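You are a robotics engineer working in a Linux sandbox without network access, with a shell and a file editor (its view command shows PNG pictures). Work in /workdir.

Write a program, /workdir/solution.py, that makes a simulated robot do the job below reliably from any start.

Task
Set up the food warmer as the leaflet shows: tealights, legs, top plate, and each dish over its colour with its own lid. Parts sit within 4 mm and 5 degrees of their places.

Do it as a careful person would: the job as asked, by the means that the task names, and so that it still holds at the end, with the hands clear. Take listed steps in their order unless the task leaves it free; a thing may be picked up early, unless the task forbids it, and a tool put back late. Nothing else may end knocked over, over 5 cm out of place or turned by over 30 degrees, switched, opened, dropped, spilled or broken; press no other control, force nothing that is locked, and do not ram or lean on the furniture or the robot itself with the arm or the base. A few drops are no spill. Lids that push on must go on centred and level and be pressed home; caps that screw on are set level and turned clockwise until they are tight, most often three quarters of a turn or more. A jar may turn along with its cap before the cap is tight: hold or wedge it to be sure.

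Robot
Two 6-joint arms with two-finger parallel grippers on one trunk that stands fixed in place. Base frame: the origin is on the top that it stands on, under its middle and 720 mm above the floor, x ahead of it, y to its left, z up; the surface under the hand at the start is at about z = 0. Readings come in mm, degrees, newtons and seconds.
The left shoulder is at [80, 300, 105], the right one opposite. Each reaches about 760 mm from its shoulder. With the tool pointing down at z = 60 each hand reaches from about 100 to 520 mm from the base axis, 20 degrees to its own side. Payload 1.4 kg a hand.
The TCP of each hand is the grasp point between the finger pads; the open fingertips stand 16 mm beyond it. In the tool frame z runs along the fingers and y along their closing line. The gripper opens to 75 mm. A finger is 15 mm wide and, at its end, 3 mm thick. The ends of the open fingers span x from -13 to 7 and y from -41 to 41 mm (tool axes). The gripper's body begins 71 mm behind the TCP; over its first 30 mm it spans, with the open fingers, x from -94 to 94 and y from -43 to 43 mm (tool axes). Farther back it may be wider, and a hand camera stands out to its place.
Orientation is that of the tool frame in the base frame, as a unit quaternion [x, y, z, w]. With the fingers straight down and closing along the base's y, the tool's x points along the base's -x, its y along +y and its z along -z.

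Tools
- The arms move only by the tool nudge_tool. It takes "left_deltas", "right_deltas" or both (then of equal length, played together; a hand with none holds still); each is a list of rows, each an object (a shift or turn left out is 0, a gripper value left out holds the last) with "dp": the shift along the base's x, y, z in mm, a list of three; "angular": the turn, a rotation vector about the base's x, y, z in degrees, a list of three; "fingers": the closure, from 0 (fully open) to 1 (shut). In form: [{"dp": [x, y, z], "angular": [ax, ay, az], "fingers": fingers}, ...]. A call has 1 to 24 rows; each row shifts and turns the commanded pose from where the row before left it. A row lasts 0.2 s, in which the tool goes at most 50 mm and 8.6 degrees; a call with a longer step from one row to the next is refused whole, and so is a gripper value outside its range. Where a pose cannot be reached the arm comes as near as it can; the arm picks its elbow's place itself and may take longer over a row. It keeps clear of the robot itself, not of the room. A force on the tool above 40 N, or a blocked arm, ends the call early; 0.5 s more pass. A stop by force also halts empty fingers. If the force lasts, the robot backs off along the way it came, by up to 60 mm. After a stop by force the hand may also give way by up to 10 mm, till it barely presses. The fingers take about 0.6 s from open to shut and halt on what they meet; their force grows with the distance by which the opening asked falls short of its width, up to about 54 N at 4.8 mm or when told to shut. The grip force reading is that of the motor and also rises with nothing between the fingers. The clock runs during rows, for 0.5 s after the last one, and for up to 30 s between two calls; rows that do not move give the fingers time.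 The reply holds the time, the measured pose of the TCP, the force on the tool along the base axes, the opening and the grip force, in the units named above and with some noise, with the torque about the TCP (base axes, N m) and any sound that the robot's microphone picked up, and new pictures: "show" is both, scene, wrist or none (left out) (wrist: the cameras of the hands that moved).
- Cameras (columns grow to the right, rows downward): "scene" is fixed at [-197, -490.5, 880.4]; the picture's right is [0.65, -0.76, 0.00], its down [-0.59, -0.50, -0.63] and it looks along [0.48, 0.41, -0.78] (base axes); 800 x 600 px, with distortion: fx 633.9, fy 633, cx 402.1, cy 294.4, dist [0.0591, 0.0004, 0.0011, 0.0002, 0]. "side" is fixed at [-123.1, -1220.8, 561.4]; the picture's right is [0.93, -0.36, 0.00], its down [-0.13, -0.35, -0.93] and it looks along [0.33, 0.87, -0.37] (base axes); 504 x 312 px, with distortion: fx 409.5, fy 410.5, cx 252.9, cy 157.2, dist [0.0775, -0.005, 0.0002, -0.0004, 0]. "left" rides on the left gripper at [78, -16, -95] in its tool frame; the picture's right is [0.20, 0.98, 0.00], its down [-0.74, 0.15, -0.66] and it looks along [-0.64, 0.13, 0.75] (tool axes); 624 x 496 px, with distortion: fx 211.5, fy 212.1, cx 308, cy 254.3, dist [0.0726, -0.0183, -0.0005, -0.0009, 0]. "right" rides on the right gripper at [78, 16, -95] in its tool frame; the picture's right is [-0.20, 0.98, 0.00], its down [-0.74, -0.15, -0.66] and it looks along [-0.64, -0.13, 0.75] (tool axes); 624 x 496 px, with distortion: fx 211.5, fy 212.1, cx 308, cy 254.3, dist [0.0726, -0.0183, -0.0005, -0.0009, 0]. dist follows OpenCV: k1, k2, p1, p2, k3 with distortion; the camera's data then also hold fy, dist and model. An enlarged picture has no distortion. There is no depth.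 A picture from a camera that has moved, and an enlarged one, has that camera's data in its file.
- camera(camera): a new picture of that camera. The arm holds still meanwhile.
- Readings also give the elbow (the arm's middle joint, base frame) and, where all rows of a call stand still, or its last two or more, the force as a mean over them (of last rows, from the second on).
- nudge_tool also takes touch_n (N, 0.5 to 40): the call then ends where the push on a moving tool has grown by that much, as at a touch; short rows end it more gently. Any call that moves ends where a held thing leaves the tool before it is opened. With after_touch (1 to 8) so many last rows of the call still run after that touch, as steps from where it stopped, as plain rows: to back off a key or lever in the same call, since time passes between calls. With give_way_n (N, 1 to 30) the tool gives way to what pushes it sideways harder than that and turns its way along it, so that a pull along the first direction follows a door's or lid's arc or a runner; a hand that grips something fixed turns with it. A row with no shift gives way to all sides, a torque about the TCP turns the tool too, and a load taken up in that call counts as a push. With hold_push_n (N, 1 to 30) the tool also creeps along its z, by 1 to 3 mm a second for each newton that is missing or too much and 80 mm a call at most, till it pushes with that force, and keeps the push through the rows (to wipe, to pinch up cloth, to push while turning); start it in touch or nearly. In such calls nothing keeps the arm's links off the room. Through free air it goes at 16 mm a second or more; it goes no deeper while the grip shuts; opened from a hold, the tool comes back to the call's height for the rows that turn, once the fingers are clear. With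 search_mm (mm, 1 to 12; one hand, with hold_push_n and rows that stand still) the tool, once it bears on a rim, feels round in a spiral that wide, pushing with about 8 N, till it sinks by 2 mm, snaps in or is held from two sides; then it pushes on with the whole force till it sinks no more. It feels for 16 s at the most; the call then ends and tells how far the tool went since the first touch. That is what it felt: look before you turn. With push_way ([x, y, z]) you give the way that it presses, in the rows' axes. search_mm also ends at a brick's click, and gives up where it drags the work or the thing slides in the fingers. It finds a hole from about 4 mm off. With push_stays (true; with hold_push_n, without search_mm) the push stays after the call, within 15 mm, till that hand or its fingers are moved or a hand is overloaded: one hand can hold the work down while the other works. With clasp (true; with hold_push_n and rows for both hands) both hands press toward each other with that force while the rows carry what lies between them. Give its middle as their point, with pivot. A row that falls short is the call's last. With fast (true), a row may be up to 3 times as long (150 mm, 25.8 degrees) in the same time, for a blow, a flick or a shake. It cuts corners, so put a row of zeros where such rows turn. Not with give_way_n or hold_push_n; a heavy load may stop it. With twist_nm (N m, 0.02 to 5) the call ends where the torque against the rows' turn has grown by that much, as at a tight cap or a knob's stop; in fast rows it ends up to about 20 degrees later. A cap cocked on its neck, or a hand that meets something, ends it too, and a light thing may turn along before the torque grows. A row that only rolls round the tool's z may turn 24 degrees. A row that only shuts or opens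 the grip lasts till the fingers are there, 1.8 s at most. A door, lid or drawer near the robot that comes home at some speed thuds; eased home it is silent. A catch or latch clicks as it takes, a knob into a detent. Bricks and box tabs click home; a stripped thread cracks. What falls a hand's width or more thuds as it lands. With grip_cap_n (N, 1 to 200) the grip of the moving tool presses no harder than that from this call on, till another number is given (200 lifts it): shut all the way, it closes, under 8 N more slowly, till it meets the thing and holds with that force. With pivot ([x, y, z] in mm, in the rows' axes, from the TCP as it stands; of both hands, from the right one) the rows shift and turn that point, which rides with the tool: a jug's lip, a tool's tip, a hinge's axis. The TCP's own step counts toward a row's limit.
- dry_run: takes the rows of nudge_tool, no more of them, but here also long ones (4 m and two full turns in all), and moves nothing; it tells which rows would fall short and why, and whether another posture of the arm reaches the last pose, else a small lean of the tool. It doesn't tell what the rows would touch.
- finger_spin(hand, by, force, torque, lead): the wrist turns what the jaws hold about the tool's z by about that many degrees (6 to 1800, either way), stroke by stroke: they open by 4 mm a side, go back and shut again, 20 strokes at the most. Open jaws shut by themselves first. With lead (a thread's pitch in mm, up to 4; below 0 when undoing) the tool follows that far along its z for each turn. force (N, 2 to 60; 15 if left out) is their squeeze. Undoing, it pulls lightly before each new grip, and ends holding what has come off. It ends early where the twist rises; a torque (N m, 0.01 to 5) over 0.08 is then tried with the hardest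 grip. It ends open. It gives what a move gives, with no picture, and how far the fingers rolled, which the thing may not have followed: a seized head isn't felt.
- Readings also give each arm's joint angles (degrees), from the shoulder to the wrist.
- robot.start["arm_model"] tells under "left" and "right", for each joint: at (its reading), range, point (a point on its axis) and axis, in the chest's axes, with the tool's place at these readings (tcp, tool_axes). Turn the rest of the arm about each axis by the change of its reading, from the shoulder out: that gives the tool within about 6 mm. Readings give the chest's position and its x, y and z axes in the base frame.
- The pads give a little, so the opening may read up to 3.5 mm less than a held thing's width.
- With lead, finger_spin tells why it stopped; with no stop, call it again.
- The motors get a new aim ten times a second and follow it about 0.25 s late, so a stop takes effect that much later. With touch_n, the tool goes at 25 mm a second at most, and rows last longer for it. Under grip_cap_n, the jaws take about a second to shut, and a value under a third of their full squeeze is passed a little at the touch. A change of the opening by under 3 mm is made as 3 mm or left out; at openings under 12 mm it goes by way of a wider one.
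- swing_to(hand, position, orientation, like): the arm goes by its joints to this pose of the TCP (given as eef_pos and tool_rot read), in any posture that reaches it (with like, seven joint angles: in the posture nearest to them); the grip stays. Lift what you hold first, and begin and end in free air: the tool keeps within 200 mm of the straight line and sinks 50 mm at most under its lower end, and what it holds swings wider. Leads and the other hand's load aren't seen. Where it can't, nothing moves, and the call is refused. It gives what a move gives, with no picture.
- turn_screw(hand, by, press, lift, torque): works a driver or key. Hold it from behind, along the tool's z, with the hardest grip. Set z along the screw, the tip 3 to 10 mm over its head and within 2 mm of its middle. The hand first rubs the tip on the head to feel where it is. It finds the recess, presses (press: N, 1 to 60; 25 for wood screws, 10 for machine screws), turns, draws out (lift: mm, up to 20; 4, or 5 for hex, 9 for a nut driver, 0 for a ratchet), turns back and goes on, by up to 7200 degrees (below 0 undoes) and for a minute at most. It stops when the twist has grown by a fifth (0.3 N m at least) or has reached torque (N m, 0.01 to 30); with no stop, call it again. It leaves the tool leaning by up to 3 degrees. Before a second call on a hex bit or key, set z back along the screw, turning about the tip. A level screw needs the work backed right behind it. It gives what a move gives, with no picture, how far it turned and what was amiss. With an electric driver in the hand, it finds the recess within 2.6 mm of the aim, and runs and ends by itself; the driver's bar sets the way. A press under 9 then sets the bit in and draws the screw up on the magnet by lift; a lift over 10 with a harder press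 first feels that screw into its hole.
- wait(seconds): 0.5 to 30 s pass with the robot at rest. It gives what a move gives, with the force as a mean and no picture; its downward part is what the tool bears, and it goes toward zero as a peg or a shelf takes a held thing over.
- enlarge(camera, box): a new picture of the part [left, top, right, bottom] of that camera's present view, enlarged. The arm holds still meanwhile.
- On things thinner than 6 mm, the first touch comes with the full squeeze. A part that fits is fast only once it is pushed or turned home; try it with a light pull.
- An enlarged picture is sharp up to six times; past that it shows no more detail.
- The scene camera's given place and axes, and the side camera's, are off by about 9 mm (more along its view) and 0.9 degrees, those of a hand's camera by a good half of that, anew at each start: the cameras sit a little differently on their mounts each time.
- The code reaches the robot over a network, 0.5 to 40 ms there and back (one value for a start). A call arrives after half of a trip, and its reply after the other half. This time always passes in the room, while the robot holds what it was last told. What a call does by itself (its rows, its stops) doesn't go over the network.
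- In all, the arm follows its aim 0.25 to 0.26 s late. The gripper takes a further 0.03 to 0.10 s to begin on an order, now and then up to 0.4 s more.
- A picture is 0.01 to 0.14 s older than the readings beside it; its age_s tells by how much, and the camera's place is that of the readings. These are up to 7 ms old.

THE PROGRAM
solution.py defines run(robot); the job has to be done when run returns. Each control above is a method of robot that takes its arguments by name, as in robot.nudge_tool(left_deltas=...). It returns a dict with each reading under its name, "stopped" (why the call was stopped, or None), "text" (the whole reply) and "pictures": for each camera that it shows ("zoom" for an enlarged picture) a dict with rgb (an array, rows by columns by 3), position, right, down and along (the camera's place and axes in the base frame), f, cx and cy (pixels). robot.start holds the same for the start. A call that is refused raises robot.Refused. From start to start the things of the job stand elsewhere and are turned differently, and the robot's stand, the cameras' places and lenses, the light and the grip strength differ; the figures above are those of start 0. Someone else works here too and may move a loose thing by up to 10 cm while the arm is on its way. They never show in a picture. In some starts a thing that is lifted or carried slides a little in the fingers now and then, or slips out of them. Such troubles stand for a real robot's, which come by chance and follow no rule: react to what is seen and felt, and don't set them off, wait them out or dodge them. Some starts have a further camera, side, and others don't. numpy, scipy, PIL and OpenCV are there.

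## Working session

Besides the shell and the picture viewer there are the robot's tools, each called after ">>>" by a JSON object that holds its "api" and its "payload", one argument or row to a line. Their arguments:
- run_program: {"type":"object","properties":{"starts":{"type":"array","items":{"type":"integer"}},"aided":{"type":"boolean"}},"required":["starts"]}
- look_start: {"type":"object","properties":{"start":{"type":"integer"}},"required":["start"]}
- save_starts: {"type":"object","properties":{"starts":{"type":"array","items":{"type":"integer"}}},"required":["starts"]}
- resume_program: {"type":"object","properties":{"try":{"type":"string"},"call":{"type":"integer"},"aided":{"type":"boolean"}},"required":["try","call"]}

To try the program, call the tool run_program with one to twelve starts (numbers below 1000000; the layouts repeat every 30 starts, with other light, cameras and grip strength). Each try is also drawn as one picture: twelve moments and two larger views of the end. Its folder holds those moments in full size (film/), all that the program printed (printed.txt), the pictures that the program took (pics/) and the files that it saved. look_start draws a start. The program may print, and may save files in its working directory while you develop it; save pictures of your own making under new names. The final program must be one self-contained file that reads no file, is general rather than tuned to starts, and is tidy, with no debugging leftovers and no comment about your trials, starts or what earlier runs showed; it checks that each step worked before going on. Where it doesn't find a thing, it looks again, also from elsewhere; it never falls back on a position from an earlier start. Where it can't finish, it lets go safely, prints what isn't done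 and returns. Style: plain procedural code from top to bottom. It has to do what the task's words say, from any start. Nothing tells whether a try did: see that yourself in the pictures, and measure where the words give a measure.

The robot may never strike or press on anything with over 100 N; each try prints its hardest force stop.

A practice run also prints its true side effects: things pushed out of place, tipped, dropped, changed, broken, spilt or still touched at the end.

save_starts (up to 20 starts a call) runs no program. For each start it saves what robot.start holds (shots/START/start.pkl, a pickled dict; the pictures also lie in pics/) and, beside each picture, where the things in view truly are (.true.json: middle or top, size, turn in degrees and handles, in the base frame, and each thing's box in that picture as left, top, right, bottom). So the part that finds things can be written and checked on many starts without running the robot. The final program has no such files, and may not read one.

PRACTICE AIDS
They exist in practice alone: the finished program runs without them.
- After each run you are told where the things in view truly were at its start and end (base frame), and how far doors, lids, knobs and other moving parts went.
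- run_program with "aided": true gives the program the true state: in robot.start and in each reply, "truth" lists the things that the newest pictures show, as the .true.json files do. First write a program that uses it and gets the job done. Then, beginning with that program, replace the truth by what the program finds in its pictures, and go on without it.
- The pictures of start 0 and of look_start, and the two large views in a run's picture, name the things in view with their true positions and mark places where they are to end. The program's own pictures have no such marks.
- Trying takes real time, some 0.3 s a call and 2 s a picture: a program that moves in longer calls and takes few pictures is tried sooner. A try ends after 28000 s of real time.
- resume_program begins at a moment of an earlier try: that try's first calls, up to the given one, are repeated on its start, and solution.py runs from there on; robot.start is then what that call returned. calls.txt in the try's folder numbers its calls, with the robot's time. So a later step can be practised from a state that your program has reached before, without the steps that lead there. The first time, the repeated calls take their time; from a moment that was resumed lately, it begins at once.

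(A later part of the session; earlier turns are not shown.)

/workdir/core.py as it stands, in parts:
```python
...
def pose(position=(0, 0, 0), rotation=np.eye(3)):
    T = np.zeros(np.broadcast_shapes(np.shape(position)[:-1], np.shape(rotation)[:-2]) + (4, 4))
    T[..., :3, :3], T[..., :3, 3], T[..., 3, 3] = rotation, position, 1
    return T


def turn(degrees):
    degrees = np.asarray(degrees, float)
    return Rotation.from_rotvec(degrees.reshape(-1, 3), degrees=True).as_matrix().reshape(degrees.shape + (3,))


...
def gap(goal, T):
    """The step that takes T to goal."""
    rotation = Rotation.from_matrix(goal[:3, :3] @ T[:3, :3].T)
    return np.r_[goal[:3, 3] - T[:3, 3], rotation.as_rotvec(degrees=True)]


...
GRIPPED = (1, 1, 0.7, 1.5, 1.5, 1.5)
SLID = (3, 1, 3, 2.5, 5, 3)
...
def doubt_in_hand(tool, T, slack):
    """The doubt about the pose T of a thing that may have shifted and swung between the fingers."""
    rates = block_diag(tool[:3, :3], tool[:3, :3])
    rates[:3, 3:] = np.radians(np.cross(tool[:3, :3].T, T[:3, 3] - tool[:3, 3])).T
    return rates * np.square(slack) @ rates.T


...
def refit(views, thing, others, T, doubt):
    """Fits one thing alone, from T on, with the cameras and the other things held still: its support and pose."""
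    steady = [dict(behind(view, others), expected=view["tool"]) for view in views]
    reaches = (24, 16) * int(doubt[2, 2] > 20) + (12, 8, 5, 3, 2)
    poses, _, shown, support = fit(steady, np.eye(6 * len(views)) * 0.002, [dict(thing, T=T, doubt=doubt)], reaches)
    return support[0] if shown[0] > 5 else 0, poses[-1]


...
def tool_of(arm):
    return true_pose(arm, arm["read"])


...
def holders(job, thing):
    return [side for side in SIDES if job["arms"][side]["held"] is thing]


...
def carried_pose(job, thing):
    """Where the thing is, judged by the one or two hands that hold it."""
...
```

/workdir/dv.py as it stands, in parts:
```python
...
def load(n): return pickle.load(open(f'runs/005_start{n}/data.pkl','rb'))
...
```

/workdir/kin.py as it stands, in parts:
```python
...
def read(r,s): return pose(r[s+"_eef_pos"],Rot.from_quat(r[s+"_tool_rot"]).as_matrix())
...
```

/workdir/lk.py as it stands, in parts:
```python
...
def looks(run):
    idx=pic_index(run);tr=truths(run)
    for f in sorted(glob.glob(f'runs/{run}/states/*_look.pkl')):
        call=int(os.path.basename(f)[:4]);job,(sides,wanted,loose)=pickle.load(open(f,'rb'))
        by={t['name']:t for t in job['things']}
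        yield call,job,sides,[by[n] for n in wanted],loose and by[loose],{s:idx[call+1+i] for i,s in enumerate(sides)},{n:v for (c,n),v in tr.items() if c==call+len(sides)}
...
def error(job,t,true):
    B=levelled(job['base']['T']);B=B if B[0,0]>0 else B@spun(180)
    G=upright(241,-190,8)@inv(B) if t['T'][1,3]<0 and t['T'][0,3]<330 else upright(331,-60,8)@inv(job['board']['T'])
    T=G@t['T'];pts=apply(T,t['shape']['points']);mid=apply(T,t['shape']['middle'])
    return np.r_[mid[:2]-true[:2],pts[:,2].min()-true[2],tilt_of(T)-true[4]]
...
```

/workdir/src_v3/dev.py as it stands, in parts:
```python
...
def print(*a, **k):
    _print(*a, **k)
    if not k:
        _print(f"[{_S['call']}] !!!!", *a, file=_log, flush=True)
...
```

>>> {"api": "run_program", "payload": {
  "starts": [28,29,40]
}}

```text
start 28: the program ran to its end; ended at 1031 s after 662 calls; force stops 0; side effects: none; picture: runs/021_start28/film.png
truly, at the start (base frame, mm): warmer leg middle [441.0, 215.0, 53.0], turned 0.0 degrees; warmer leg middle [441.0, 338.0, 53.0], turned 0.0 degrees; top plate middle [406.0, -190.0, 40.0], turned -90.0 degrees; tealight middle [473.0, 40.0, 16.0], turned -90.0 degrees; red dish middle [221.0, 185.0, 27.0], turned -90.0 degrees; red dish lid middle [331.0, -450.0, 29.0], turned -90.0 degrees; tealight middle [473.0, 112.0, 16.0], turned -90.0 degrees; yellow dish middle [346.0, 205.0, 27.0], turned -90.0 degrees; yellow dish lid middle [445.0, -450.0, 29.0], turned -90.0 degrees; tealight middle [371.0, 325.0, 16.0], turned -90.0 degrees; green dish middle [271.0, 315.0, 27.0], turned -90.0 degrees; green dish lid middle [217.0, -450.0, 29.0], turned -90.0 degrees; warmer base middle [241.0, -190.0, 21.0], turned -90.0 degrees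; warmer parts board middle [331.0, -60.0, 10.0], turned -90.0 degrees; blue drying cloth middle [602.0, -497.0, 22.0], its own corners [[544.0, -388.0, 1.0], [603.0, -503.0, 1.0], [513.0, -625.0, 13.0], [666.0, -511.0, 1.0]], 18% lying open; food warmer leaflet middle [599.0, -60.0, 133.0], turned -90.0 degrees
truly, at the end (base frame, mm): warmer leg middle [241.0, -348.0, 66.0], turned -90.0 degrees; warmer leg middle [241.0, -32.0, 66.0], turned 90.0 degrees; top plate middle [241.0, -189.0, 117.0], turned -90.0 degrees; tealight middle [241.0, -288.0, 30.0], turned 126.0 degrees; red dish middle [240.0, -90.0, 86.0], turned -84.0 degrees; red dish lid middle [241.0, -89.0, 119.0], turned -36.0 degrees; tealight middle [241.0, -190.0, 30.0], turned -59.0 degrees; yellow dish middle [240.0, -191.0, 86.0], turned -120.0 degrees; yellow dish lid middle [241.0, -190.0, 119.0], turned 5.0 degrees; tealight middle [241.0, -92.0, 30.0], turned 114.0 degrees; green dish middle [239.0, -290.0, 86.0], turned -159.0 degrees; green dish lid middle [239.0, -289.0, 119.0], turned -43.0 degrees; warmer base middle [241.0, -190.0, 21.0], turned -90.0 degrees; warmer parts board middle [331.0, -60.0, 10.0], turned -90.0 degrees; blue drying cloth middle [602.0, -497.0, 22.0], its own corners [[544.0, -388.0, 1.0], [603.0, -503.0, 1.0], [513.0, -625.0, 13.0], [666.0, -511.0, 1.0]], 18% lying open
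The food warmer is set up.

start 29: the program ran to its end; ended at 996 s after 643 calls; force stops 0; side effects: none; picture: runs/021_start29/film.png
truly, at the start (base frame, mm): warmer leg middle [441.0, 215.0, 53.0], turned 0.0 degrees; warmer leg middle [441.0, 338.0, 53.0], turned 0.0 degrees; top plate middle [406.0, -190.0, 40.0], turned -90.0 degrees; tealight middle [473.0, 40.0, 16.0], turned -90.0 degrees; red dish middle [221.0, 185.0, 27.0], turned -90.0 degrees; red dish lid middle [331.0, -450.0, 29.0], turned -90.0 degrees; tealight middle [473.0, 112.0, 16.0], turned -90.0 degrees; yellow dish middle [346.0, 205.0, 27.0], turned -90.0 degrees; yellow dish lid middle [445.0, -450.0, 29.0], turned -90.0 degrees; tealight middle [371.0, 325.0, 16.0], turned -90.0 degrees; green dish middle [271.0, 315.0, 27.0], turned -90.0 degrees; green dish lid middle [217.0, -450.0, 29.0], turned -90.0 degrees; warmer base middle [241.0, -190.0, 21.0], turned -90.0 degrees; warmer parts board middle [331.0, -60.0, 10.0], turned -90.0 degrees; blue drying cloth middle [602.0, -497.0, 22.0], its own corners [[544.0, -388.0, 1.0], [603.0, -503.0, 1.0], [513.0, -625.0, 13.0], [666.0, -511.0, 1.0]], 18% lying open; food warmer leaflet middle [604.0, -36.0, 133.0], turned -89.0 degrees
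truly, at the end (base frame, mm): warmer leg middle [242.0, -348.0, 66.0], turned -90.0 degrees; warmer leg middle [241.0, -32.0, 66.0], turned -90.0 degrees; top plate middle [241.0, -190.0, 117.0], turned -90.0 degrees; tealight middle [241.0, -288.0, 30.0], turned -161.0 degrees; red dish middle [240.0, -93.0, 86.0], turned -145.0 degrees; red dish lid middle [241.0, -93.0, 119.0], turned -35.0 degrees; tealight middle [241.0, -190.0, 30.0], turned -93.0 degrees; yellow dish middle [241.0, -191.0, 86.0], turned -108.0 degrees; yellow dish lid middle [242.0, -190.0, 119.0], turned 8.0 degrees; tealight middle [241.0, -93.0, 30.0], turned 107.0 degrees; green dish middle [241.0, -289.0, 86.0], turned -137.0 degrees; green dish lid middle [241.0, -288.0, 119.0], turned -53.0 degrees; warmer base middle [241.0, -190.0, 21.0], turned -90.0 degrees; blue drying cloth middle [602.0, -497.0, 22.0], its own corners [[544.0, -388.0, 1.0], [603.0, -503.0, 1.0], [513.0, -625.0, 13.0], [666.0, -511.0, 1.0]], 18% lying open; warmer parts board middle [331.0, -60.0, 10.0], turned -90.0 degrees
The food warmer is set up.

start 40: the program ran to its end; ended at 960 s after 638 calls; force stops 0; side effects: none; picture: runs/021_start40/film.png
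truly, at the start (base frame, mm): warmer leg middle [441.0, 215.0, 53.0], turned 0.0 degrees; warmer leg middle [441.0, 338.0, 53.0], turned 0.0 degrees; top plate middle [406.0, -190.0, 40.0], turned -90.0 degrees; tealight middle [473.0, 40.0, 16.0], turned -90.0 degrees; red dish middle [221.0, 185.0, 27.0], turned -90.0 degrees; red dish lid middle [331.0, -450.0, 29.0], turned -90.0 degrees; tealight middle [473.0, 112.0, 16.0], turned -90.0 degrees; yellow dish middle [346.0, 205.0, 27.0], turned -90.0 degrees; yellow dish lid middle [445.0, -450.0, 29.0], turned -90.0 degrees; tealight middle [371.0, 325.0, 16.0], turned -90.0 degrees; green dish middle [271.0, 315.0, 27.0], turned -90.0 degrees; green dish lid middle [217.0, -450.0, 29.0], turned -90.0 degrees; warmer base middle [241.0, -190.0, 21.0], turned -90.0 degrees; warmer parts board middle [331.0, -60.0, 10.0], turned -90.0 degrees; blue drying cloth middle [602.0, -497.0, 22.0], its own corners [[544.0, -388.0, 1.0], [603.0, -503.0, 1.0], [513.0, -625.0, 13.0], [666.0, -511.0, 1.0]], 18% lying open; food warmer leaflet middle [609.0, -54.0, 133.0], turned -90.0 degrees
truly, at the end (base frame, mm): warmer leg middle [242.0, -348.0, 66.0], turned -90.0 degrees; warmer leg middle [242.0, -32.0, 66.0], turned -90.0 degrees; top plate middle [242.0, -191.0, 117.0], turned -90.0 degrees; tealight middle [241.0, -288.0, 30.0], turned -149.0 degrees; red dish middle [242.0, -91.0, 86.0], turned -83.0 degrees; red dish lid middle [242.0, -92.0, 119.0], turned -35.0 degrees; tealight middle [240.0, -189.0, 30.0], turned -77.0 degrees; yellow dish middle [240.0, -191.0, 86.0], turned -135.0 degrees; yellow dish lid middle [242.0, -191.0, 119.0], turned -60.0 degrees; tealight middle [241.0, -92.0, 30.0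], turned 108.0 degrees; green dish middle [241.0, -290.0, 86.0], turned -144.0 degrees; green dish lid middle [241.0, -289.0, 119.0], turned -65.0 degrees; warmer base middle [241.0, -190.0, 21.0], turned -90.0 degrees; warmer parts board middle [331.0, -60.0, 10.0], turned -90.0 degrees; blue drying cloth middle [602.0, -497.0, 22.0], its own corners [[544.0, -388.0, 1.0], [603.0, -503.0, 1.0], [513.0, -625.0, 13.0], [666.0, -511.0, 1.0]], 18% lying open
The food warmer is set up.
```

View /workdir/runs/021_start40/film.png

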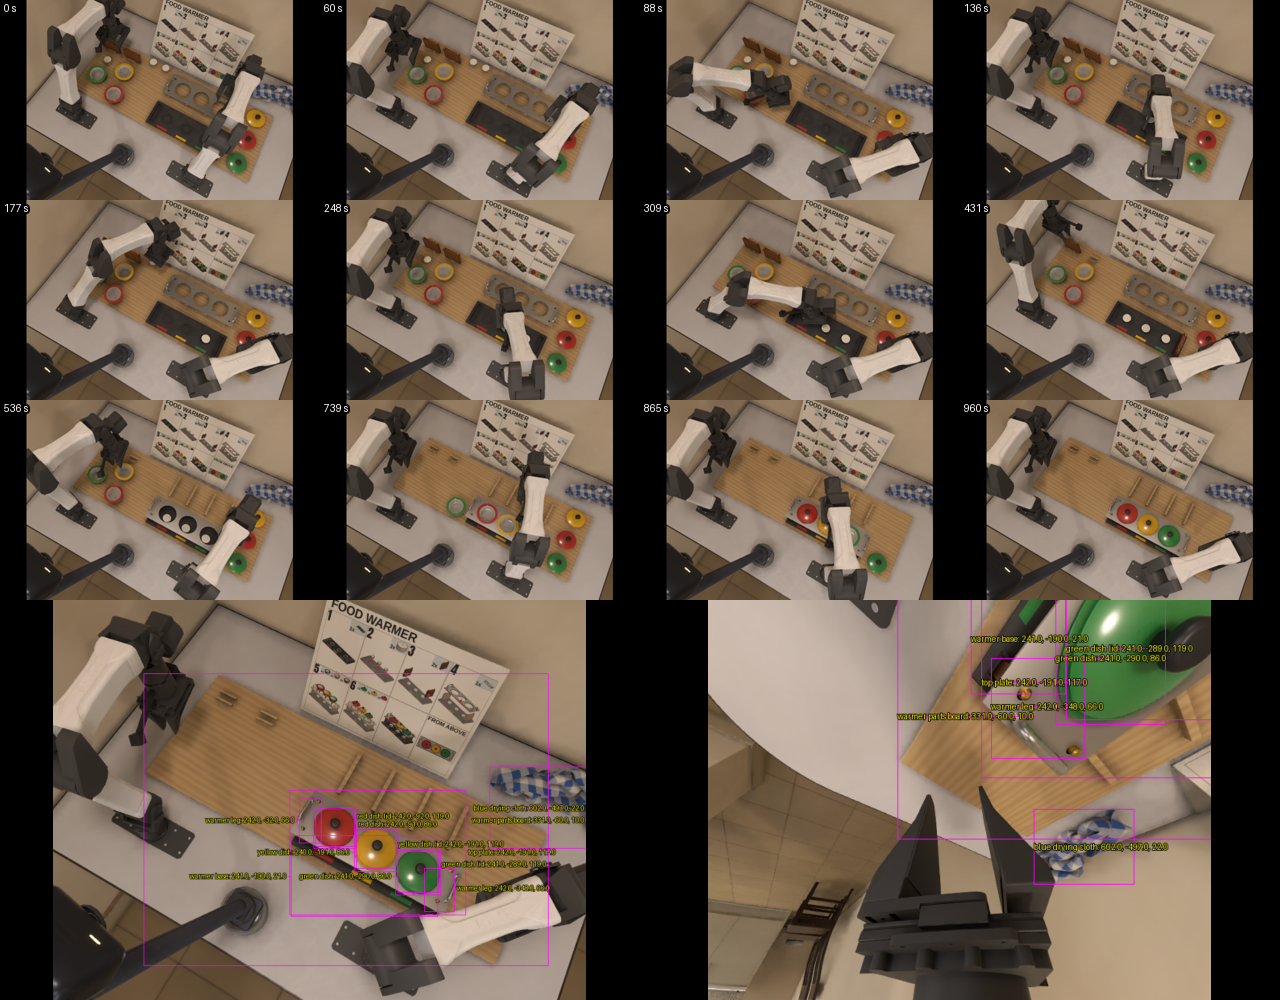

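```bash
cd /workdir && cp -r src src_v4 && cat t25.py && cat t11.py && cat src/dev.py && cat par.sh
```

```text
"""Pretends that held things have slid, and sees how much of that the look finds."""
import copy,collections;from lk import *
rng=np.random.default_rng(0);R=collections.defaultdict(list)
for pat in sys.argv[1:]:
  for d in sorted(glob.glob(f'runs/{pat}')):
    run=os.path.basename(d);n=0
    for call,job,sides,wanted,loose,files,tr in looks(run):
        held=job['arms'][sides[0]]['held']
        if not held or len(sides)>1 or held['name'] not in tr: continue
        n+=1
        if n%2: continue
        name=held['name'];names=[t['name'] for t in wanted]
        for slide in (0,1):
            j=copy.deepcopy(job);arm=j['arms'][sides[0]];t=arm['held']
            if slide:
                arm['in_hand']=inv(pose((rng.normal()*1.5,0,rng.uniform(5,11)),turn((0,rng.uniform(-4,4),0))))@arm['in_hand'];t['T']=carried_pose(j,t)
            do(j,sides,[x for x in j['things'] if x['name'] in names],None,files)
            R[t['kind'],slide].append(error(j,t,np.array(tr[name])))
for k in sorted(R):
    E=np.array(R[k]);print(k,len(E),'mean',E.mean(0),'sd',E.std(0),'|z|>3: %d%%'%(100*np.mean(np.abs(E[:,2])>3)),'xy>2.5: %d%%'%(100*np.mean(norm(E[:,:2],axis=1)>2.5)))
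import sys,glob,pickle;from fake import *
def state(run,call=9999):
    f=[f for f in sorted(glob.glob(f'runs/{run}/states/*.pkl')) if int(f.split('/')[-1][:4])<=call][-1]
    job,extra=pickle.load(open(f,'rb'));return job,extra
def by(job,n): return next(t for t in job['things'] if t['name']==n)
if __name__=='__main__':
  for run in ('016_start4','016_start8','016_start10','016_start5'):
    job,_=state(run,200 if run[-1]=='5' else 205);t=by(job,'leg 2');t['T']=t['home'];print(run,t['T'][:3,3],yaw_of(t['T']),job['board']['T'][:3,3],*[a['errors'][:9] for a in job['arms'].values()])
    seat=seat_of(job,t)
    for side in SIDES:
        arm=job['arms'][side]
        for lean,grip in grips_on('leg'):
            o=levelled(t['T'])@spins_of('leg')@grip;s=seat@spins_of('leg')@grip;f,r=hand_points(arm,32)
            if lean<25 and side=='left': print('  ',side,lean,'take',merit(job,arm,t,o,54),'spare',spare_at(arm,o),spare_at(arm,raised(o,54)),'roomf',room_around(job,known(job,t),apply(o,f),False),'r',room_around(job,known(job,t),apply(o,r)),'leaf',gap_to_leaflet(job,apply(o,r)).min(-1))
    for spot in free_spots(job,t): print('   spot',spot[:2,3],[round(best_grip(job,s,t,t['T'],spot)[0],1) for s in SIDES],[round(best_grip(job,s,t,spot,seat)[0],1) for s in SIDES])


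# ==== development instrumentation ====
import os, pickle, time, traceback
np.set_printoptions(precision=1, suppress=True, linewidth=220)
_log = open("log.txt", "w"); _raw = open("raw.pkl", "wb")
_S = {"call": 0, "reply": None, "pics": [], "job": None}
_print = print
def print(*a, **k):
    _print(*a, **k)
    if not k:
        _print(f"[{_S['call']}] !!!!", *a, file=_log, flush=True)
def log(*a):
    _print(f"[{_S['call']}]", *a, file=_log, flush=True)
def _p(T):
    return f"{T[:3,3]} yaw {yaw_of(T):.1f} tilt {tilt_of(T):.1f}"
class _Proxy:
    def __init__(s, robot):
        s.r = robot; s.start = robot.start; s.Refused = robot.Refused
    def nudge_tool(s, **k):
        fault = _S.get("fault")
        if fault and fault["side"] + "_deltas" in k:
            n = len(k[fault["side"] + "_deltas"])
            if fault["row"] < n - 1:
                _S["fault"] = None; r = fault["row"]
                k = {a: [dict(x) for x in b[:min(r + 3, n)]] for a, b in k.items()}
                k[fault["side"] + "_deltas"][r]["fingers"] = fault["open"]
                log("INJECT", fault); _FAULTS[fault["kind"]] -= 1
                s.nudge_tool(**k)
                rep = s.nudge_tool(**{fault["side"] + "_deltas": [{}, {}, {"fingers": 1}, {}, {}]})
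                return dict(rep, stopped="injected")
            fault["row"] = max(fault["row"] - n, 0)
        _S["call"] += 1
        rep = s.r.nudge_tool(**k)
        for side in SIDES:
            rows = k.get(side + "_deltas")
            if rows:
                d = np.sum([r.get("dp", [0, 0, 0]) for r in rows], axis=0); a = np.sum([r.get("angular", [0, 0, 0]) for r in rows], axis=0)
                before = read_tool(_S["reply"] or s.start, side); got = gap(read_tool(rep, side), before)
                log(f"   .{side[0]} n{len(rows)} cmd {np.r_[d,a].astype(float)} got {got} at {np.array(rep[side+'_eef_pos'])} F {np.array(rep[side+'_wrist_force'])} op {rep[side+'_opening']} g {rep[side+'_gripper_force']} t {rep['t']}")
        extra = [l for l in rep["text"].split("\n") if not l.startswith(("t:", "left_", "right_", "chest", "left joints allow", "right joints allow", "head pan"))]
        if rep["stopped"] or extra: log("   STOP/TEXT", rep["stopped"], extra)
        _S["reply"] = rep
        pickle.dump((_S["call"], k, {a: b for a, b in rep.items() if a not in ("pictures", "text")}), _raw); _raw.flush()
        return rep
    def wait(s, **k):
        _S["call"] += 1
        rep = s.r.wait(**k); _S["reply"] = rep
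        log("   wait", rep["left_opening"], rep["right_opening"], [l for l in rep["text"].split("\n") if not l.startswith(("t:", "left", "right", "chest", "head pan"))])
        return rep
    def camera(s, **k):
        _S["call"] += 1
        rep = s.r.camera(**k)
        _S["pics"].append((_S["call"], k["camera"], rep["pictures"][k["camera"]], rep.get("truth")))
        return rep
def overlay(job, side, picture, k=2):
    arm = job["arms"][side]; view = view_of(arm, picture); cam = view["tool"] @ view["mount"]
    things = known(job)
    e = expected_edges(view, [(t["shape"], inv(cam) @ t["T"]) for t in things] + view["in_front"], len(things) + 1)
    im = cv2.resize((255 * (view["rgb"] / 255.) ** 0.7).astype(np.uint8), None, fx=k, fy=k, interpolation=cv2.INTER_CUBIC)
    if e is not None:
        off, cl = match_edges(view, e, np.full(len(e["index"]), 3.0))
        for p, o, c in zip(e["pixels"], off, cl):
            cv2.circle(im, (int((p[0] + .5) * k * 8 - 4), int((p[1] + .5) * k * 8 - 4)), 8, (0, 255, 255) if c > .3 and abs(o) < 1.2 else (255, 0, 255), -1, cv2.LINE_AA, 3)
    return im
def _dump(job, name, extra=None):
    os.makedirs("states", exist_ok=True)
    pickle.dump(({k: v for k, v in job.items() if k != "robot"}, extra), open(f"states/{_S['call']:04d}_{name}.pkl", "wb"))
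def _truth(thing, truth):
    name = {"dish": f"{thing['colour']} dish", "lid": f"{thing['colour']} dish lid", "leg": "warmer leg", "plate": "top plate", "base": "warmer base", "tealight": "tealight"}.get(thing["kind"])
    truth = truth.get("things", []) if isinstance(truth, dict) else truth or []
    c = [t for t in truth if t["name"] == name]
    if not c: return ""
    t = min(c, key=lambda t: norm(np.array(t["centre"]) - thing["T"][:3, 3]))
    return f"TRUE {t['centre'][:2]} foot {t['foot_top_z'][0]} yaw {t['yaw']} tilt {t['tilt']}"
_look, _refit, _locate = look, refit, locate
def refit(views, thing, others, T, slack):
    r = _refit(views, thing, others, T, slack)
    if _S.get("in_look"): log(f"      refit {thing['name']} slack {np.sqrt(slack[2,2]):.1f}/{np.sqrt(slack[0,0]):.1f} support {r[0]:.2f} change {gap(r[1], T)}")
    return r
def locate(arms, views, things, reaches):
    before = [true_pose(v["arm"], v["read"]) for v in views]
    r = _locate(arms, views, things, reaches)
    log("      locate cam change", *[gap(v["tool"], b) for v, b in zip(views[:2], before)], " ".join(f"{t['name'].replace(' ','')}:{a:.0f}/{b:.2f}" for t, a, b in zip(things, r[1], r[2]) if a > 3))
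    return r
def look(job, sides, wanted=(), loose=None, **k):
    _dump(job, "look", (list(sides), [t["name"] for t in wanted], loose and loose["name"]))
    n = len(_S["pics"]); before = {t["name"]: t["T"] for t in known(job)}; t0 = time.process_time(); _S["in_look"] = True
    try:
        return _look(job, sides, wanted, loose, **k)
    finally:
        _S["in_look"] = False
        truth = _S["pics"][-1][3]
        for t in [*wanted, *([loose] if loose else []), *[job["arms"][s]["held"] for s in list(sides)[:1] if job["arms"][s]["held"]]]:
            log(f"   look {t['name']} {_p(t['T'])} change {gap(t['T'], before[t['name']])} {_truth(t, truth)} cpu {time.process_time()-t0:.1f}")
        os.makedirs("ov", exist_ok=True)
        for call, side, picture, _ in _S["pics"][n:]:
            cv2.imwrite(f"ov/{call:04d}_{side}.jpg", overlay(job, side, picture)[..., ::-1], [1, 88])
        del _S["pics"][:]
def _wrap(name, describe):
    inner = globals()[name]
    def outer(job, *a, **k):
        log(name.upper(), describe(job, *a, **k))
        r = inner(job, *a, **k)
        if name == "survey":
            _dump(job, "survey")
            for t in known(job): log("   ", t["name"], _p(t["T"]))
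            for arm in job["arms"].values(): log("   errors", arm["errors"], "mount", gap(arm["mount"], arm["read_mount"]), "cast", arm["cast"] * 10)
        if name == "settle":
            log("   settled", *[gap(g, tool_of(job["arms"][s])) for s, g in a[0].items()])
        if name == "move_on" and a[0]["placed"]: log("INSTALLED", a[0]["name"])
        if name == "search":
            _dump(job, "searched", _S["lost"])
            for t in known(job):
                if t["name"] in _S["lost"] or t["T"] is not _S["before"][t["name"]]: log("   FOUND?", t["name"], t["seen"], _p(t["T"]), *{_truth(t, p[3]) for p in _S["pics"]})
            pickle.dump([p[3] for p in _S["pics"]], open(f"states/{_S['call']:04d}_truth.pk", "wb"))
            del _S["pics"][:]
        return r
    globals()[name] = outer
def _hand(job, s, T):
    arm = job["arms"][s]
    return f"{s} at {T[:3,3]} lean {np.degrees(np.arccos(min(-T[2,2],1))):.0f} roll {(np.degrees(np.arctan2(-T[1,0],-T[0,0]))-azimuth(arm,T)+180)%360-180:.0f}"
_wrap("survey", lambda job: "")
def _lost(job):
    _S["lost"] = [x["name"] for x in known(job) if not x["seen"]]; _dump(job, "search", _S["lost"]); _S["before"] = {x["name"]: x["T"] for x in known(job)}
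    return _S["lost"]
_wrap("search", _lost)
_wrap("regain", lambda job, t: "")
_wrap("lay_down", lambda job, t, spot=None: t["name"])
_travel = travel
def travel(job, goals, **k):
    sides = [s for s in goals if job["arms"][s]["held"]]
    if sides and "rng" in _S:
        t = job["arms"][sides[0]]["held"]; rng = _S["rng"]
        if _FAULTS.get(t["kind"], 0) > 0 and rng.random() < _CHANCE[t["kind"]]:
            _S["fault"] = {"kind": t["kind"], "side": sides[rng.integers(len(sides))], "row": int(rng.integers(0, 12 if t["kind"] == "plate" else 26)),
                           "open": 1 - (GRIPS[t["kind"]]["open"] - 4) / 75}
    try: return _travel(job, goals, **k)
    finally: _S["fault"] = None
_FAULTS = {}
_CHANCE = {"tealight": 0.7, "leg": 0.7, "plate": 0.9, "dish": 0.6, "lid": 0.8}
_wrap("move_on", lambda job, t: t["name"])
_wrap("settle", lambda job, g, *a: "")
_wrap("pick", lambda job, t, grips: t["name"] + " " + "; ".join(_hand(job, s, stance(t["T"]) @ g) for s, g in grips.items()))
_wrap("put_down", lambda job, t, spot=None: t["name"] + (" spot " + _p(spot) if spot is not None else " seat " + _p(seat_of(job, t))))
_wrap("let_go", lambda job, t: t["name"] + " " + _p(t["T"]) + " " + "; ".join(_hand(job, s, tool_of(job["arms"][s])) for s in holders(job, t)))
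_attempt = attempt
def attempt(job, step, *a):
    def traced(job, *a):
        try: step(job, *a)
        except ValueError: log(traceback.format_exc()); raise
    return _attempt(job, traced, *a)
_seated = is_seated
def is_seated(thing, seat):
    r = _seated(thing, seat); e = seat_error(thing, seat)
    if e[0] < 30: log("   seated?", thing["name"], r, np.array(e))
    return r
_run = run
def run(robot):
    try:
        _S["rng"] = np.random.default_rng(int(robot.start["pictures"]["left"]["rgb"].sum()) + 1)
        _run(_Proxy(robot))
    except Exception:
        log(traceback.format_exc()); _print(traceback.format_exc()[-600:])
#!/bin/bash
# par.sh script args : runs over two halves of the recorded runs
export OMP_NUM_THREADS=1 OPENBLAS_NUM_THREADS=1
A=${A:-"016_start1 016_start4 016_start5 016_start6 014_start0 015_start2"}; B=${B:-"016_start7 016_start8 016_start10 016_start11 016_start13 015_start3"}
set -f; python3 "$@" $A > tmp/a.txt 2>&1 & python3 "$@" $B > tmp/b.txt 2>&1; wait; cat tmp/a.txt tmp/b.txt
```

```bash
cd /workdir && cat lk.py && cat fake.py && cat ed.py
```

```text
"""Replays recorded looks with the present code."""
import sys,glob,json,pickle,time,os,re,cv2,numpy as np,core
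from core import *
np.set_printoptions(precision=1,suppress=True,linewidth=220)
def pic_index(run):
    calls=[int(l.split()[0]) for l in open(f'runs/{run}/calls.txt') if 'camera' in l]
    files=[f for f in sorted(glob.glob(f'runs/{run}/pics/*.png'),key=lambda f:int(os.path.basename(f).split('_')[0])) if int(os.path.basename(f).split('_')[0])>0]
    return dict(zip(calls,files))
def load_pic(f):
    p={k:np.array(v) if isinstance(v,list) else v for k,v in json.load(open(f[:-3]+'json')).items()};p['rgb']=cv2.imread(f)[...,::-1].copy();return p
def truths(run):
    out={}
    for l in open(f'runs/{run}/log.txt'):
        m=re.match(r'\[(\d+)\] +look (.*?) \[.*TRUE \[(.*?), (.*?)\] foot (\S+) yaw (\S+) tilt (\d+)',l)
        if m: out[int(m.group(1)),m.group(2)]=[float(v) for v in m.groups()[2:]]
    return out
def upgrade(job):
    for t in job['things']:
        t['shape']=shape_of(t['kind'],t['colour']);t.setdefault('placed',False);t.setdefault('alarms',0);t.setdefault('failed_grips',[])
        t.setdefault('along',t['offset'][1] if 'offset' in t and t['kind']!='lid' else t['rests_on'][0]['offset'][1] if t['kind']=='lid' and 'rests_on' in t else 0)
        if 'rests_on' in t and t['T'] is not None and not holders(job,t) and norm(gap(seat_of(job,t),t['T'])[:3])<10: t['placed']=True
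def looks(run):
    idx=pic_index(run);tr=truths(run)
    for f in sorted(glob.glob(f'runs/{run}/states/*_look.pkl')):
        call=int(os.path.basename(f)[:4]);job,(sides,wanted,loose)=pickle.load(open(f,'rb'))
        by={t['name']:t for t in job['things']}
        yield call,job,sides,[by[n] for n in wanted],loose and by[loose],{s:idx[call+1+i] for i,s in enumerate(sides)},{n:v for (c,n),v in tr.items() if c==call+len(sides)}
def do(job,sides,wanted,loose,files):
    upgrade(job);pics={s:load_pic(f) for s,f in files.items()}
    def photograph(job,side):
        forget_drift(job['arms'][side]);return pics[side]
    core.photograph=photograph
    try: core.look(job,sides,wanted,loose);return '',pics
    except RuntimeError as e: return str(e),pics
def error(job,t,true):
    B=levelled(job['base']['T']);B=B if B[0,0]>0 else B@spun(180)
    G=upright(241,-190,8)@inv(B) if t['T'][1,3]<0 and t['T'][0,3]<330 else upright(331,-60,8)@inv(job['board']['T'])
    T=G@t['T'];pts=apply(T,t['shape']['points']);mid=apply(T,t['shape']['middle'])
    return np.r_[mid[:2]-true[:2],pts[:,2].min()-true[2],tilt_of(T)-true[4]]
if __name__=='__main__':
    kind,mode=sys.argv[1:3];E=[];t0=time.time()
    for pat in sys.argv[3:]:
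      for d in sorted(glob.glob(f'runs/{pat}')):
        run=os.path.basename(d)
        for call,job,sides,wanted,loose,files,tr in looks(run):
            held=job['arms'][sides[0]]['held'];t={'held':held,'loose':loose,'pick':wanted[0] if wanted and not held and not loose else None}[mode]
            if not t or kind not in(t['kind'],'all') or t['name'] not in tr: continue
            before=dict(t);msg,_=do(job,sides,wanted,loose,files);e=error(job,t,np.array(tr[t['name']]));E.append(e)
            if norm(e[:3])>3.5 or abs(e[3])>3.5 or msg or not t['seen']: print(run,call+len(sides),t['name'],e,t['seen'],msg)
    E=np.array(E);print(len(E),'mean',E.mean(0),'sd',E.std(0).round(2).tolist(),f'{time.time()-t0:.0f}s')
"""Kinematic stand-in for testing planning and motion without pictures."""
import pickle,sys,time,numpy as np,core
from core import *
np.set_printoptions(precision=1,suppress=True,linewidth=200)
class Fake:
    class Refused(Exception): pass
    def __init__(s,n):
        s.start=pickle.load(open(f'shots/{n}/start.pkl','rb'));s.T={k:read_tool(s.start,k) for k in SIDES};s.op={k:75 for k in SIDES};s.calls=0;s.rows=0;s.minspare=99;s.width=0
    def nudge_tool(s,left_deltas=None,right_deltas=None,**o):
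        s.calls+=1
        for k,rows in(('left',left_deltas),('right',right_deltas)):
            if rows: assert len(rows)<=24; s.rows+=len(rows)
            for r in rows or []:
                st=np.r_[r.get('dp',[0,0,0]),r.get('angular',[0,0,0])];assert norm(st[:3])<=50 and norm(st[3:])<=8.6
                s.T[k]=shifted(s.T[k],st)
                sp=posture(job['arms'][k],s.T[k])[1]
                if sp<0.5: print('   LOW SPARE',k,sp,s.T[k][:3,3])
                if 'fingers' in r: s.op[k]=max(75*(1-r['fingers']),s.width if r['fingers']==1 else 0)
        rep={'stopped':None,'text':''}
        for k in SIDES: rep[k+'_eef_pos']=s.T[k][:3,3];rep[k+'_tool_rot']=Rotation.from_matrix(s.T[k][:3,:3]).as_quat();rep[k+'_opening']=s.op[k]
        return rep
W={'board':(331,-60,8,0),'base':(241,-190,8,0),'plate':(406,-190,20,0),'red dish':(221,185,8,0),'yellow dish':(346,205,8,0),'green dish':(271,315,8,0),
'red lid':(331,-450,8,0),'yellow lid':(445,-450,8,0),'green lid':(217,-450,8,0),'tealight 1':(473,40,8,0),'tealight 2':(473,112,8,0),'tealight 3':(371,325,8,0),'leg 1':(441,215,8,90),'leg 2':(441,338,8,90)}
def desc(arm,T):
    head=np.degrees(np.arctan2(-T[1,0],-T[0,0]))
    return f"{arm['side']} at {T[:3,3]} lean {np.degrees(np.arccos(min(1,-T[2,2]))):.0f} roll {(head-azimuth(arm,T)+180)%360-180:.0f} spare {spare_at(arm,T):.1f}"
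if __name__=='__main__':
    robot=Fake(0);job=new_job(robot)
    for t in job['things']: t['T']=t['home']=upright(*W[t['name']]);t['seen']=True
    job['base']['colour']=list(COLOURS)
    for a in sys.argv[1:]:
        n,x,y,yaw=a.split(',');t=next(t for t in job['things'] if t['name']==n);t['T']=upright(float(x),float(y),t['T'][2,3],float(yaw))
    core.look=lambda *a,**k:None
    sf=core.set_fingers
    def set_fingers(job,sides,opening,force=200):
        if opening==0: robot.width=GRIPS[cur['kind']]['width']
        sf(job,sides,opening,force)
        if opening==0 or any(abs(job['arms'][s]['read'][2,3]-last.get(s,0))>=0 and flag for s in sides):
            for s in sides:
                arm=job['arms'][s];T=tool_of(arm);f,r=hand_points(arm,GRIPS[cur['kind']]['open'])
                print('   ','grip' if opening==0 else 'free',desc(arm,T),'room',room_around(job,known(job,cur),apply(T,f),False).round(0),room_around(job,known(job,cur),apply(T,r)).round(0))
    core.set_fingers=set_fingers
    lg=core.let_go;flag=False;last={}
    def let_go(job,t):
        global flag;flag=True;lg(job,t);flag=False
    core.let_go=let_go
    bg=core.best_grip;pl=core.plan
    def plan(job,t):
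        print('    direct',[round(bg(job,s,t,t['T'],seat_of(job,t))[0],1) for s in SIDES]);return pl(job,t)
    core.plan=plan
    park(job,SIDES)
    for cur in assign_places(job):
        t=time.time();ok=install(job,cur);print(cur['name'],ok,robot.calls,robot.rows,round(time.time()-t,1))
        if not ok: break
def sub(p,pairs):
    s=open(p).read()
    for a,b in pairs:
        assert s.count(a)==1,(p,a,s.count(a))
        s=s.replace(a,b)
    open(p,'w').write(s)
def cut(p,a,b,new):
    s=open(p).read();i=s.index(a);j=s.index(b,i) if b else len(s);open(p,'w').write(s[:i]+new+s[j:])
```

```bash
cd /workdir && cat > t26.py <<'EOF'
"""Records, for synthetic slides, what each way of fitting gives."""
import copy,collections;from lk import *
rng=np.random.default_rng(0);R=[];cur={}
def look_closely(job,views,thing,others):
    tool=tool_of(job['arms'][holders(job,thing)[0]]);start=carried_pose(job,thing);out={}
    def go(name,T,slack):
        s,T=refit(views,thing,others,T,doubt_in_hand(tool,T,slack));out[name]=(s,T,error(job,dict(thing,T=T),cur['true']),gap(inv(tool)@T,inv(tool)@start));return T
    out['none']=(0,start,error(job,dict(thing,T=start),cur['true']),np.zeros(6))
    go('g',start,GRIPPED);T=go('s',start,SLID);go('sg',T,GRIPPED)
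    for d in (5,10):
        go(f'd{d}',pose(tool[:3,2]*d)@start,(1.5,1,2,1.5,2.5,1.5))
    R.append((cur['run'],cur['call'],thing['kind'],cur['slide'],out))
core.look_closely=look_closely
for pat in sys.argv[1:]:
  for d in sorted(glob.glob(f'runs/{pat}')):
    run=os.path.basename(d);n=0
    for call,job,sides,wanted,loose,files,tr in looks(run):
        held=job['arms'][sides[0]]['held']
        if not held or len(sides)>1 or held['name'] not in tr or held['kind'] not in('leg','tealight'): continue
        name=held['name'];names=[t['name'] for t in wanted]
        for slide in (0,1):
            j=copy.deepcopy(job);arm=j['arms'][sides[0]];t=arm['held']
            if slide:
                arm['in_hand']=inv(pose((rng.normal()*1.5,0,rng.uniform(5,11)),turn((0,rng.uniform(-4,4),0))))@arm['in_hand'];t['T']=carried_pose(j,t)
            cur.update(true=np.array(tr[name]),run=run,call=call,slide=slide)
            do(j,sides,[x for x in j['things'] if x['name'] in names],None,files)
pickle.dump(R,open(f'tmp/t26_{sys.argv[1][-3:].strip("[]")}.pkl','wb'));print(len(R))
EOF
time A="020_start1[6-9] 020_start2[01]" B="020_start2[23467]" ./par.sh t26.py; ls tmp/t26*
```

```text
236
196
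tmp/t26_-9.pkl
tmp/t26_67.pkl
real	1m3.512s
user	1m52.718s
sys	0m1.401s
```

```bash
cd /workdir && cat > t27.py <<'EOF'
import pickle,glob,numpy as np;from numpy.linalg import norm
np.set_printoptions(precision=1,suppress=True,linewidth=200)
R=sum([pickle.load(open(f,'rb')) for f in glob.glob('tmp/t26_*.pkl')],[])
def rule(cands,stop=0.8):
    def f(o):
        best=(0.35,'none')
        for n,h in cands:
            if best[0]<stop: best=max(best,(o[n][0]-h,n))
        return best[1]
    return f
rules={'now':rule([('g',0),('s',.1)]),'s':lambda o:'s','sg':lambda o:'sg','g/s0':rule([('g',0),('s',0)],2),'g/sg.02':rule([('g',0),('sg',.02)],2),
 'g/d5/d10 0':rule([('g',0),('d5',0),('d10',0)],2),'g/d5/d10 .03':rule([('g',0),('d5',0.02),('d10',0.04)],2),'g/d5/d10 .06':rule([('g',0),('d5',0.05),('d10',0.07)],2),
 'all.03':rule([('g',0),('d5',0.03),('d10',0.04),('sg',.04)],2)}
for kind in('leg','tealight'):
  for name,f in rules.items():
    line=f'{kind:9}{name:14}'
    for slide in(0,1):
        E=np.array([o[f(o)][2] for r,c,k,s,o in R if k==kind and s==slide])
        line+=f' | n{len(E)} sd {np.sqrt((E**2).mean(0))} z>3 {100*np.mean(abs(E[:,2])>3):3.0f}% z>5 {100*np.mean(abs(E[:,2])>5):3.0f}% xy>2.5 {100*np.mean(norm(E[:,:2],axis=1)>2.5):3.0f}%'
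    print(line)
EOF
python3 t27.py
```

```text
leg      now            | n80 sd [0.7 1.2 1.6 0.8] z>3   4% z>5   1% xy>2.5   4% | n80 sd [1.1 1.5 4.7 3. ] z>3  40% z>5  14% xy>2.5  14%
leg      s              | n80 sd [0.7 1.2 1.6 0.9] z>3   4% z>5   1% xy>2.5   4% | n80 sd [1.  1.3 3.6 2.8] z>3  19% z>5   5% xy>2.5   6%
leg      sg             | n80 sd [0.7 1.2 1.6 1. ] z>3   4% z>5   1% xy>2.5   5% | n80 sd [1.1 1.4 3.6 2.8] z>3  19% z>5   4% xy>2.5   8%
leg      g/s0           | n80 sd [0.7 1.1 1.6 0.9] z>3   4% z>5   1% xy>2.5   4% | n80 sd [1.  1.3 4.3 2.8] z>3  22% z>5   9% xy>2.5   6%
leg      g/sg.02        | n80 sd [0.7 1.2 1.6 0.9] z>3   4% z>5   1% xy>2.5   4% | n80 sd [1.1 1.3 4.3 2.8] z>3  22% z>5   8% xy>2.5   8%
leg      g/d5/d10 0     | n80 sd [0.9 1.2 3.9 1.5] z>3  39% z>5  21% xy>2.5   6% | n80 sd [0.7 1.3 2.6 1.4] z>3  14% z>5   2% xy>2.5  11%
leg      g/d5/d10 .03   | n80 sd [0.8 1.3 3.3 1.3] z>3  25% z>5  15% xy>2.5   5% | n80 sd [0.8 1.4 2.6 1.5] z>3  14% z>5   2% xy>2.5  14%
leg      g/d5/d10 .06   | n80 sd [0.7 1.3 2.6 1.1] z>3  14% z>5   8% xy>2.5   5% | n80 sd [0.8 1.4 2.7 1.7] z>3  16% z>5   2% xy>2.5  15%
leg      all.03         | n80 sd [0.8 1.3 3.2 1.3] z>3  22% z>5  15% xy>2.5   5% | n80 sd [0.9 1.2 2.8 2. ] z>3  15% z>5   2% xy>2.5  11%
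tealight now            | n136 sd [0.9 0.7 0.8 1.1] z>3   1% z>5   0% xy>2.5   0% | n136 sd [1.6 1.8 2.8 1.7] z>3  18% z>5   3% xy>2.5  35%
tealight s              | n136 sd [0.9 0.9 0.9 1.3] z>3   0% z>5   0% xy>2.5   1% | n136 sd [1.5 1.8 2.5 1.8] z>3  15% z>5   3% xy>2.5  35%
tealight sg             | n136 sd [0.9 0.9 0.9 1.4] z>3   0% z>5   0% xy>2.5   1% | n136 sd [1.5 1.8 2.4 1.8] z>3  12% z>5   3% xy>2.5  31%
tealight g/s0           | n136 sd [0.8 0.8 0.9 1.2] z>3   0% z>5   0% xy>2.5   0% | n136 sd [1.5 1.8 2.7 1.7] z>3  15% z>5   3% xy>2.5  34%
tealight g/sg.02        | n136 sd [0.8 0.8 0.8 1.1] z>3   0% z>5   0% xy>2.5   0% | n136 sd [1.5 1.7 2.6 1.7] z>3  12% z>5   3% xy>2.5  30%
tealight g/d5/d10 0     | n136 sd [1.2 1.2 1.6 1.2] z>3   7% z>5   1% xy>2.5  10% | n136 sd [1.  0.9 1.3 1.4] z>3   1% z>5   0% xy>2.5   7%
tealight g/d5/d10 .03   | n136 sd [1.  1.1 1.4 1.1] z>3   4% z>5   1% xy>2.5   8% | n136 sd [1.  1.  1.2 1.4] z>3   2% z>5   0% xy>2.5   7%
tealight g/d5/d10 .06   | n136 sd [0.9 1.  1.2 1.1] z>3   4% z>5   1% xy>2.5   5% | n136 sd [1.  1.  1.3 1.4] z>3   3% z>5   0% xy>2.5   7%
tealight all.03         | n136 sd [0.9 1.1 1.2 1.1] z>3   4% z>5   1% xy>2.5   7% | n136 sd [1.1 1.1 1.4 1.4] z>3   2% z>5   0% xy>2.5  10%
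```

```bash
cd /workdir && python3 - <<'EOF'
import re
s=open('t27.py').read()
i=s.index("rules={");j=s.index("for kind in")
s=s[:i]+"""rules={'now':rule([('g',0),('s',.1)])}
for first in 'gs':
  for h in (.06,.1,.15):
    for stop in (.8,.9,2):
      rules[f'{first}/d10 {h} {stop}']=rule([(first,0),('d10',h)],stop)
"""+s[j:]
open('t27b.py','w').write(s)
EOF
python3 t27b.py
```

```text
leg      now            | n80 sd [0.7 1.2 1.6 0.8] z>3   4% z>5   1% xy>2.5   4% | n80 sd [1.1 1.5 4.7 3. ] z>3  40% z>5  14% xy>2.5  14%
leg      g/d10 0.06 0.8 | n80 sd [0.7 1.3 2.9 1.2] z>3  15% z>5  12% xy>2.5   5% | n80 sd [0.9 1.4 3.  1.9] z>3  24% z>5   5% xy>2.5  14%
leg      g/d10 0.06 0.9 | n80 sd [0.7 1.3 2.9 1.2] z>3  15% z>5  12% xy>2.5   5% | n80 sd [0.8 1.4 2.9 1.8] z>3  22% z>5   4% xy>2.5  12%
leg      g/d10 0.06 2   | n80 sd [0.7 1.3 2.9 1.2] z>3  15% z>5  12% xy>2.5   5% | n80 sd [0.8 1.4 2.9 1.8] z>3  22% z>5   4% xy>2.5  12%
leg      g/d10 0.1 0.8  | n80 sd [0.7 1.3 2.5 1.1] z>3  11% z>5   9% xy>2.5   5% | n80 sd [0.9 1.5 3.2 2.1] z>3  32% z>5   6% xy>2.5  15%
leg      g/d10 0.1 0.9  | n80 sd [0.7 1.3 2.5 1.1] z>3  11% z>5   9% xy>2.5   5% | n80 sd [0.9 1.5 3.2 2.1] z>3  31% z>5   5% xy>2.5  14%
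leg      g/d10 0.1 2    | n80 sd [0.7 1.3 2.5 1.1] z>3  11% z>5   9% xy>2.5   5% | n80 sd [0.9 1.5 3.2 2.1] z>3  31% z>5   5% xy>2.5  14%
leg      g/d10 0.15 0.8 | n80 sd [0.7 1.3 1.4 0.7] z>3   4% z>5   1% xy>2.5   5% | n80 sd [1.  1.7 3.7 2.4] z>3  45% z>5  11% xy>2.5  18%
leg      g/d10 0.15 0.9 | n80 sd [0.7 1.3 1.4 0.7] z>3   4% z>5   1% xy>2.5   5% | n80 sd [1.  1.7 3.7 2.4] z>3  45% z>5  11% xy>2.5  18%
leg      g/d10 0.15 2   | n80 sd [0.7 1.3 1.4 0.7] z>3   4% z>5   1% xy>2.5   5% | n80 sd [1.  1.7 3.7 2.4] z>3  45% z>5  11% xy>2.5  18%
leg      s/d10 0.06 0.8 | n80 sd [0.7 1.2 3.1 1.4] z>3  16% z>5  14% xy>2.5   4% | n80 sd [1.  1.3 2.7 2.5] z>3  11% z>5   2% xy>2.5   6%
leg      s/d10 0.06 0.9 | n80 sd [0.7 1.2 3.1 1.4] z>3  16% z>5  14% xy>2.5   4% | n80 sd [1.  1.3 2.7 2.5] z>3  10% z>5   2% xy>2.5   6%
leg      s/d10 0.06 2   | n80 sd [0.7 1.2 3.1 1.4] z>3  16% z>5  14% xy>2.5   4% | n80 sd [1.  1.3 2.7 2.5] z>3  10% z>5   2% xy>2.5   6%
leg      s/d10 0.1 0.8  | n80 sd [0.7 1.2 2.2 1.1] z>3   8% z>5   5% xy>2.5   4% | n80 sd [1.  1.3 2.8 2.6] z>3  12% z>5   2% xy>2.5   5%
leg      s/d10 0.1 0.9  | n80 sd [0.7 1.2 2.2 1.1] z>3   8% z>5   5% xy>2.5   4% | n80 sd [1.  1.3 2.8 2.6] z>3  12% z>5   2% xy>2.5   5%
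leg      s/d10 0.1 2    | n80 sd [0.7 1.2 2.2 1.1] z>3   8% z>5   5% xy>2.5   4% | n80 sd [1.  1.3 2.8 2.6] z>3  12% z>5   2% xy>2.5   5%
leg      s/d10 0.15 0.8 | n80 sd [0.7 1.1 2.  1. ] z>3   5% z>5   2% xy>2.5   4% | n80 sd [1.  1.3 2.8 2.7] z>3  15% z>5   2% xy>2.5   5%
leg      s/d10 0.15 0.9 | n80 sd [0.7 1.1 2.  1. ] z>3   5% z>5   2% xy>2.5   4% | n80 sd [1.  1.3 2.8 2.7] z>3  15% z>5   2% xy>2.5   5%
leg      s/d10 0.15 2   | n80 sd [0.7 1.1 2.  1. ] z>3   5% z>5   2% xy>2.5   4% | n80 sd [1.  1.3 2.8 2.7] z>3  15% z>5   2% xy>2.5   5%
tealight now            | n136 sd [0.9 0.7 0.8 1.1] z>3   1% z>5   0% xy>2.5   0% | n136 sd [1.6 1.8 2.8 1.7] z>3  18% z>5   3% xy>2.5  35%
tealight g/d10 0.06 0.8 | n136 sd [0.9 0.7 0.8 1. ] z>3   1% z>5   0% xy>2.5   0% | n136 sd [1.3 1.1 1.5 1.6] z>3   5% z>5   0% xy>2.5  11%
tealight g/d10 0.06 0.9 | n136 sd [0.9 1.  1.1 1.1] z>3   4% z>5   0% xy>2.5   3% | n136 sd [1.2 1.1 1.5 1.6] z>3   4% z>5   0% xy>2.5  10%
tealight g/d10 0.06 2   | n136 sd [0.9 1.1 1.3 1.1] z>3   4% z>5   1% xy>2.5   4% | n136 sd [1.2 1.  1.5 1.6] z>3   4% z>5   0% xy>2.5  10%
tealight g/d10 0.1 0.8  | n136 sd [0.9 0.7 0.8 1. ] z>3   1% z>5   0% xy>2.5   0% | n136 sd [1.3 1.1 2.1 1.6] z>3   5% z>5   1% xy>2.5  11%
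tealight g/d10 0.1 0.9  | n136 sd [0.9 0.9 1.1 1.1] z>3   3% z>5   0% xy>2.5   2% | n136 sd [1.2 1.  2.1 1.6] z>3   4% z>5   1% xy>2.5  10%
tealight g/d10 0.1 2    | n136 sd [0.9 0.9 1.1 1.1] z>3   3% z>5   0% xy>2.5   2% | n136 sd [1.2 1.  2.1 1.6] z>3   4% z>5   1% xy>2.5  10%
tealight g/d10 0.15 0.8 | n136 sd [0.9 0.7 0.8 1. ] z>3   1% z>5   0% xy>2.5   0% | n136 sd [1.3 1.1 2.1 1.6] z>3   6% z>5   1% xy>2.5  12%
tealight g/d10 0.15 0.9 | n136 sd [0.9 0.7 0.8 1. ] z>3   1% z>5   0% xy>2.5   0% | n136 sd [1.3 1.1 2.1 1.6] z>3   5% z>5   1% xy>2.5  11%
tealight g/d10 0.15 2   | n136 sd [0.9 0.7 0.8 1. ] z>3   1% z>5   0% xy>2.5   0% | n136 sd [1.3 1.1 2.1 1.6] z>3   5% z>5   1% xy>2.5  11%
tealight s/d10 0.06 0.8 | n136 sd [0.9 0.9 0.9 1.3] z>3   0% z>5   0% xy>2.5   1% | n136 sd [1.3 1.3 1.8 1.5] z>3   7% z>5   0% xy>2.5  24%
tealight s/d10 0.06 0.9 | n136 sd [0.9 1.  1.1 1.3] z>3   1% z>5   0% xy>2.5   2% | n136 sd [1.2 1.4 1.7 1.5] z>3   5% z>5   0% xy>2.5  23%
tealight s/d10 0.06 2   | n136 sd [0.9 1.1 1.3 1.4] z>3   4% z>5   1% xy>2.5   4% | n136 sd [1.2 1.3 1.7 1.5] z>3   4% z>5   0% xy>2.5  22%
tealight s/d10 0.1 0.8  | n136 sd [0.9 0.9 0.9 1.3] z>3   0% z>5   0% xy>2.5   1% | n136 sd [1.3 1.3 2.3 1.5] z>3   7% z>5   1% xy>2.5  24%
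tealight s/d10 0.1 0.9  | n136 sd [0.9 0.9 0.9 1.3] z>3   0% z>5   0% xy>2.5   1% | n136 sd [1.3 1.3 2.2 1.5] z>3   6% z>5   1% xy>2.5  22%
tealight s/d10 0.1 2    | n136 sd [0.9 0.9 0.9 1.3] z>3   0% z>5   0% xy>2.5   1% | n136 sd [1.3 1.3 2.2 1.5] z>3   6% z>5   1% xy>2.5  22%
tealight s/d10 0.15 0.8 | n136 sd [0.9 0.9 0.9 1.3] z>3   0% z>5   0% xy>2.5   1% | n136 sd [1.5 1.6 2.4 1.5] z>3  10% z>5   1% xy>2.5  29%
tealight s/d10 0.15 0.9 | n136 sd [0.9 0.9 0.9 1.3] z>3   0% z>5   0% xy>2.5   1% | n136 sd [1.4 1.6 2.4 1.5] z>3  10% z>5   1% xy>2.5  28%
tealight s/d10 0.15 2   | n136 sd [0.9 0.9 0.9 1.3] z>3   0% z>5   0% xy>2.5   1% | n136 sd [1.4 1.6 2.4 1.5] z>3  10% z>5   1% xy>2.5  28%
```

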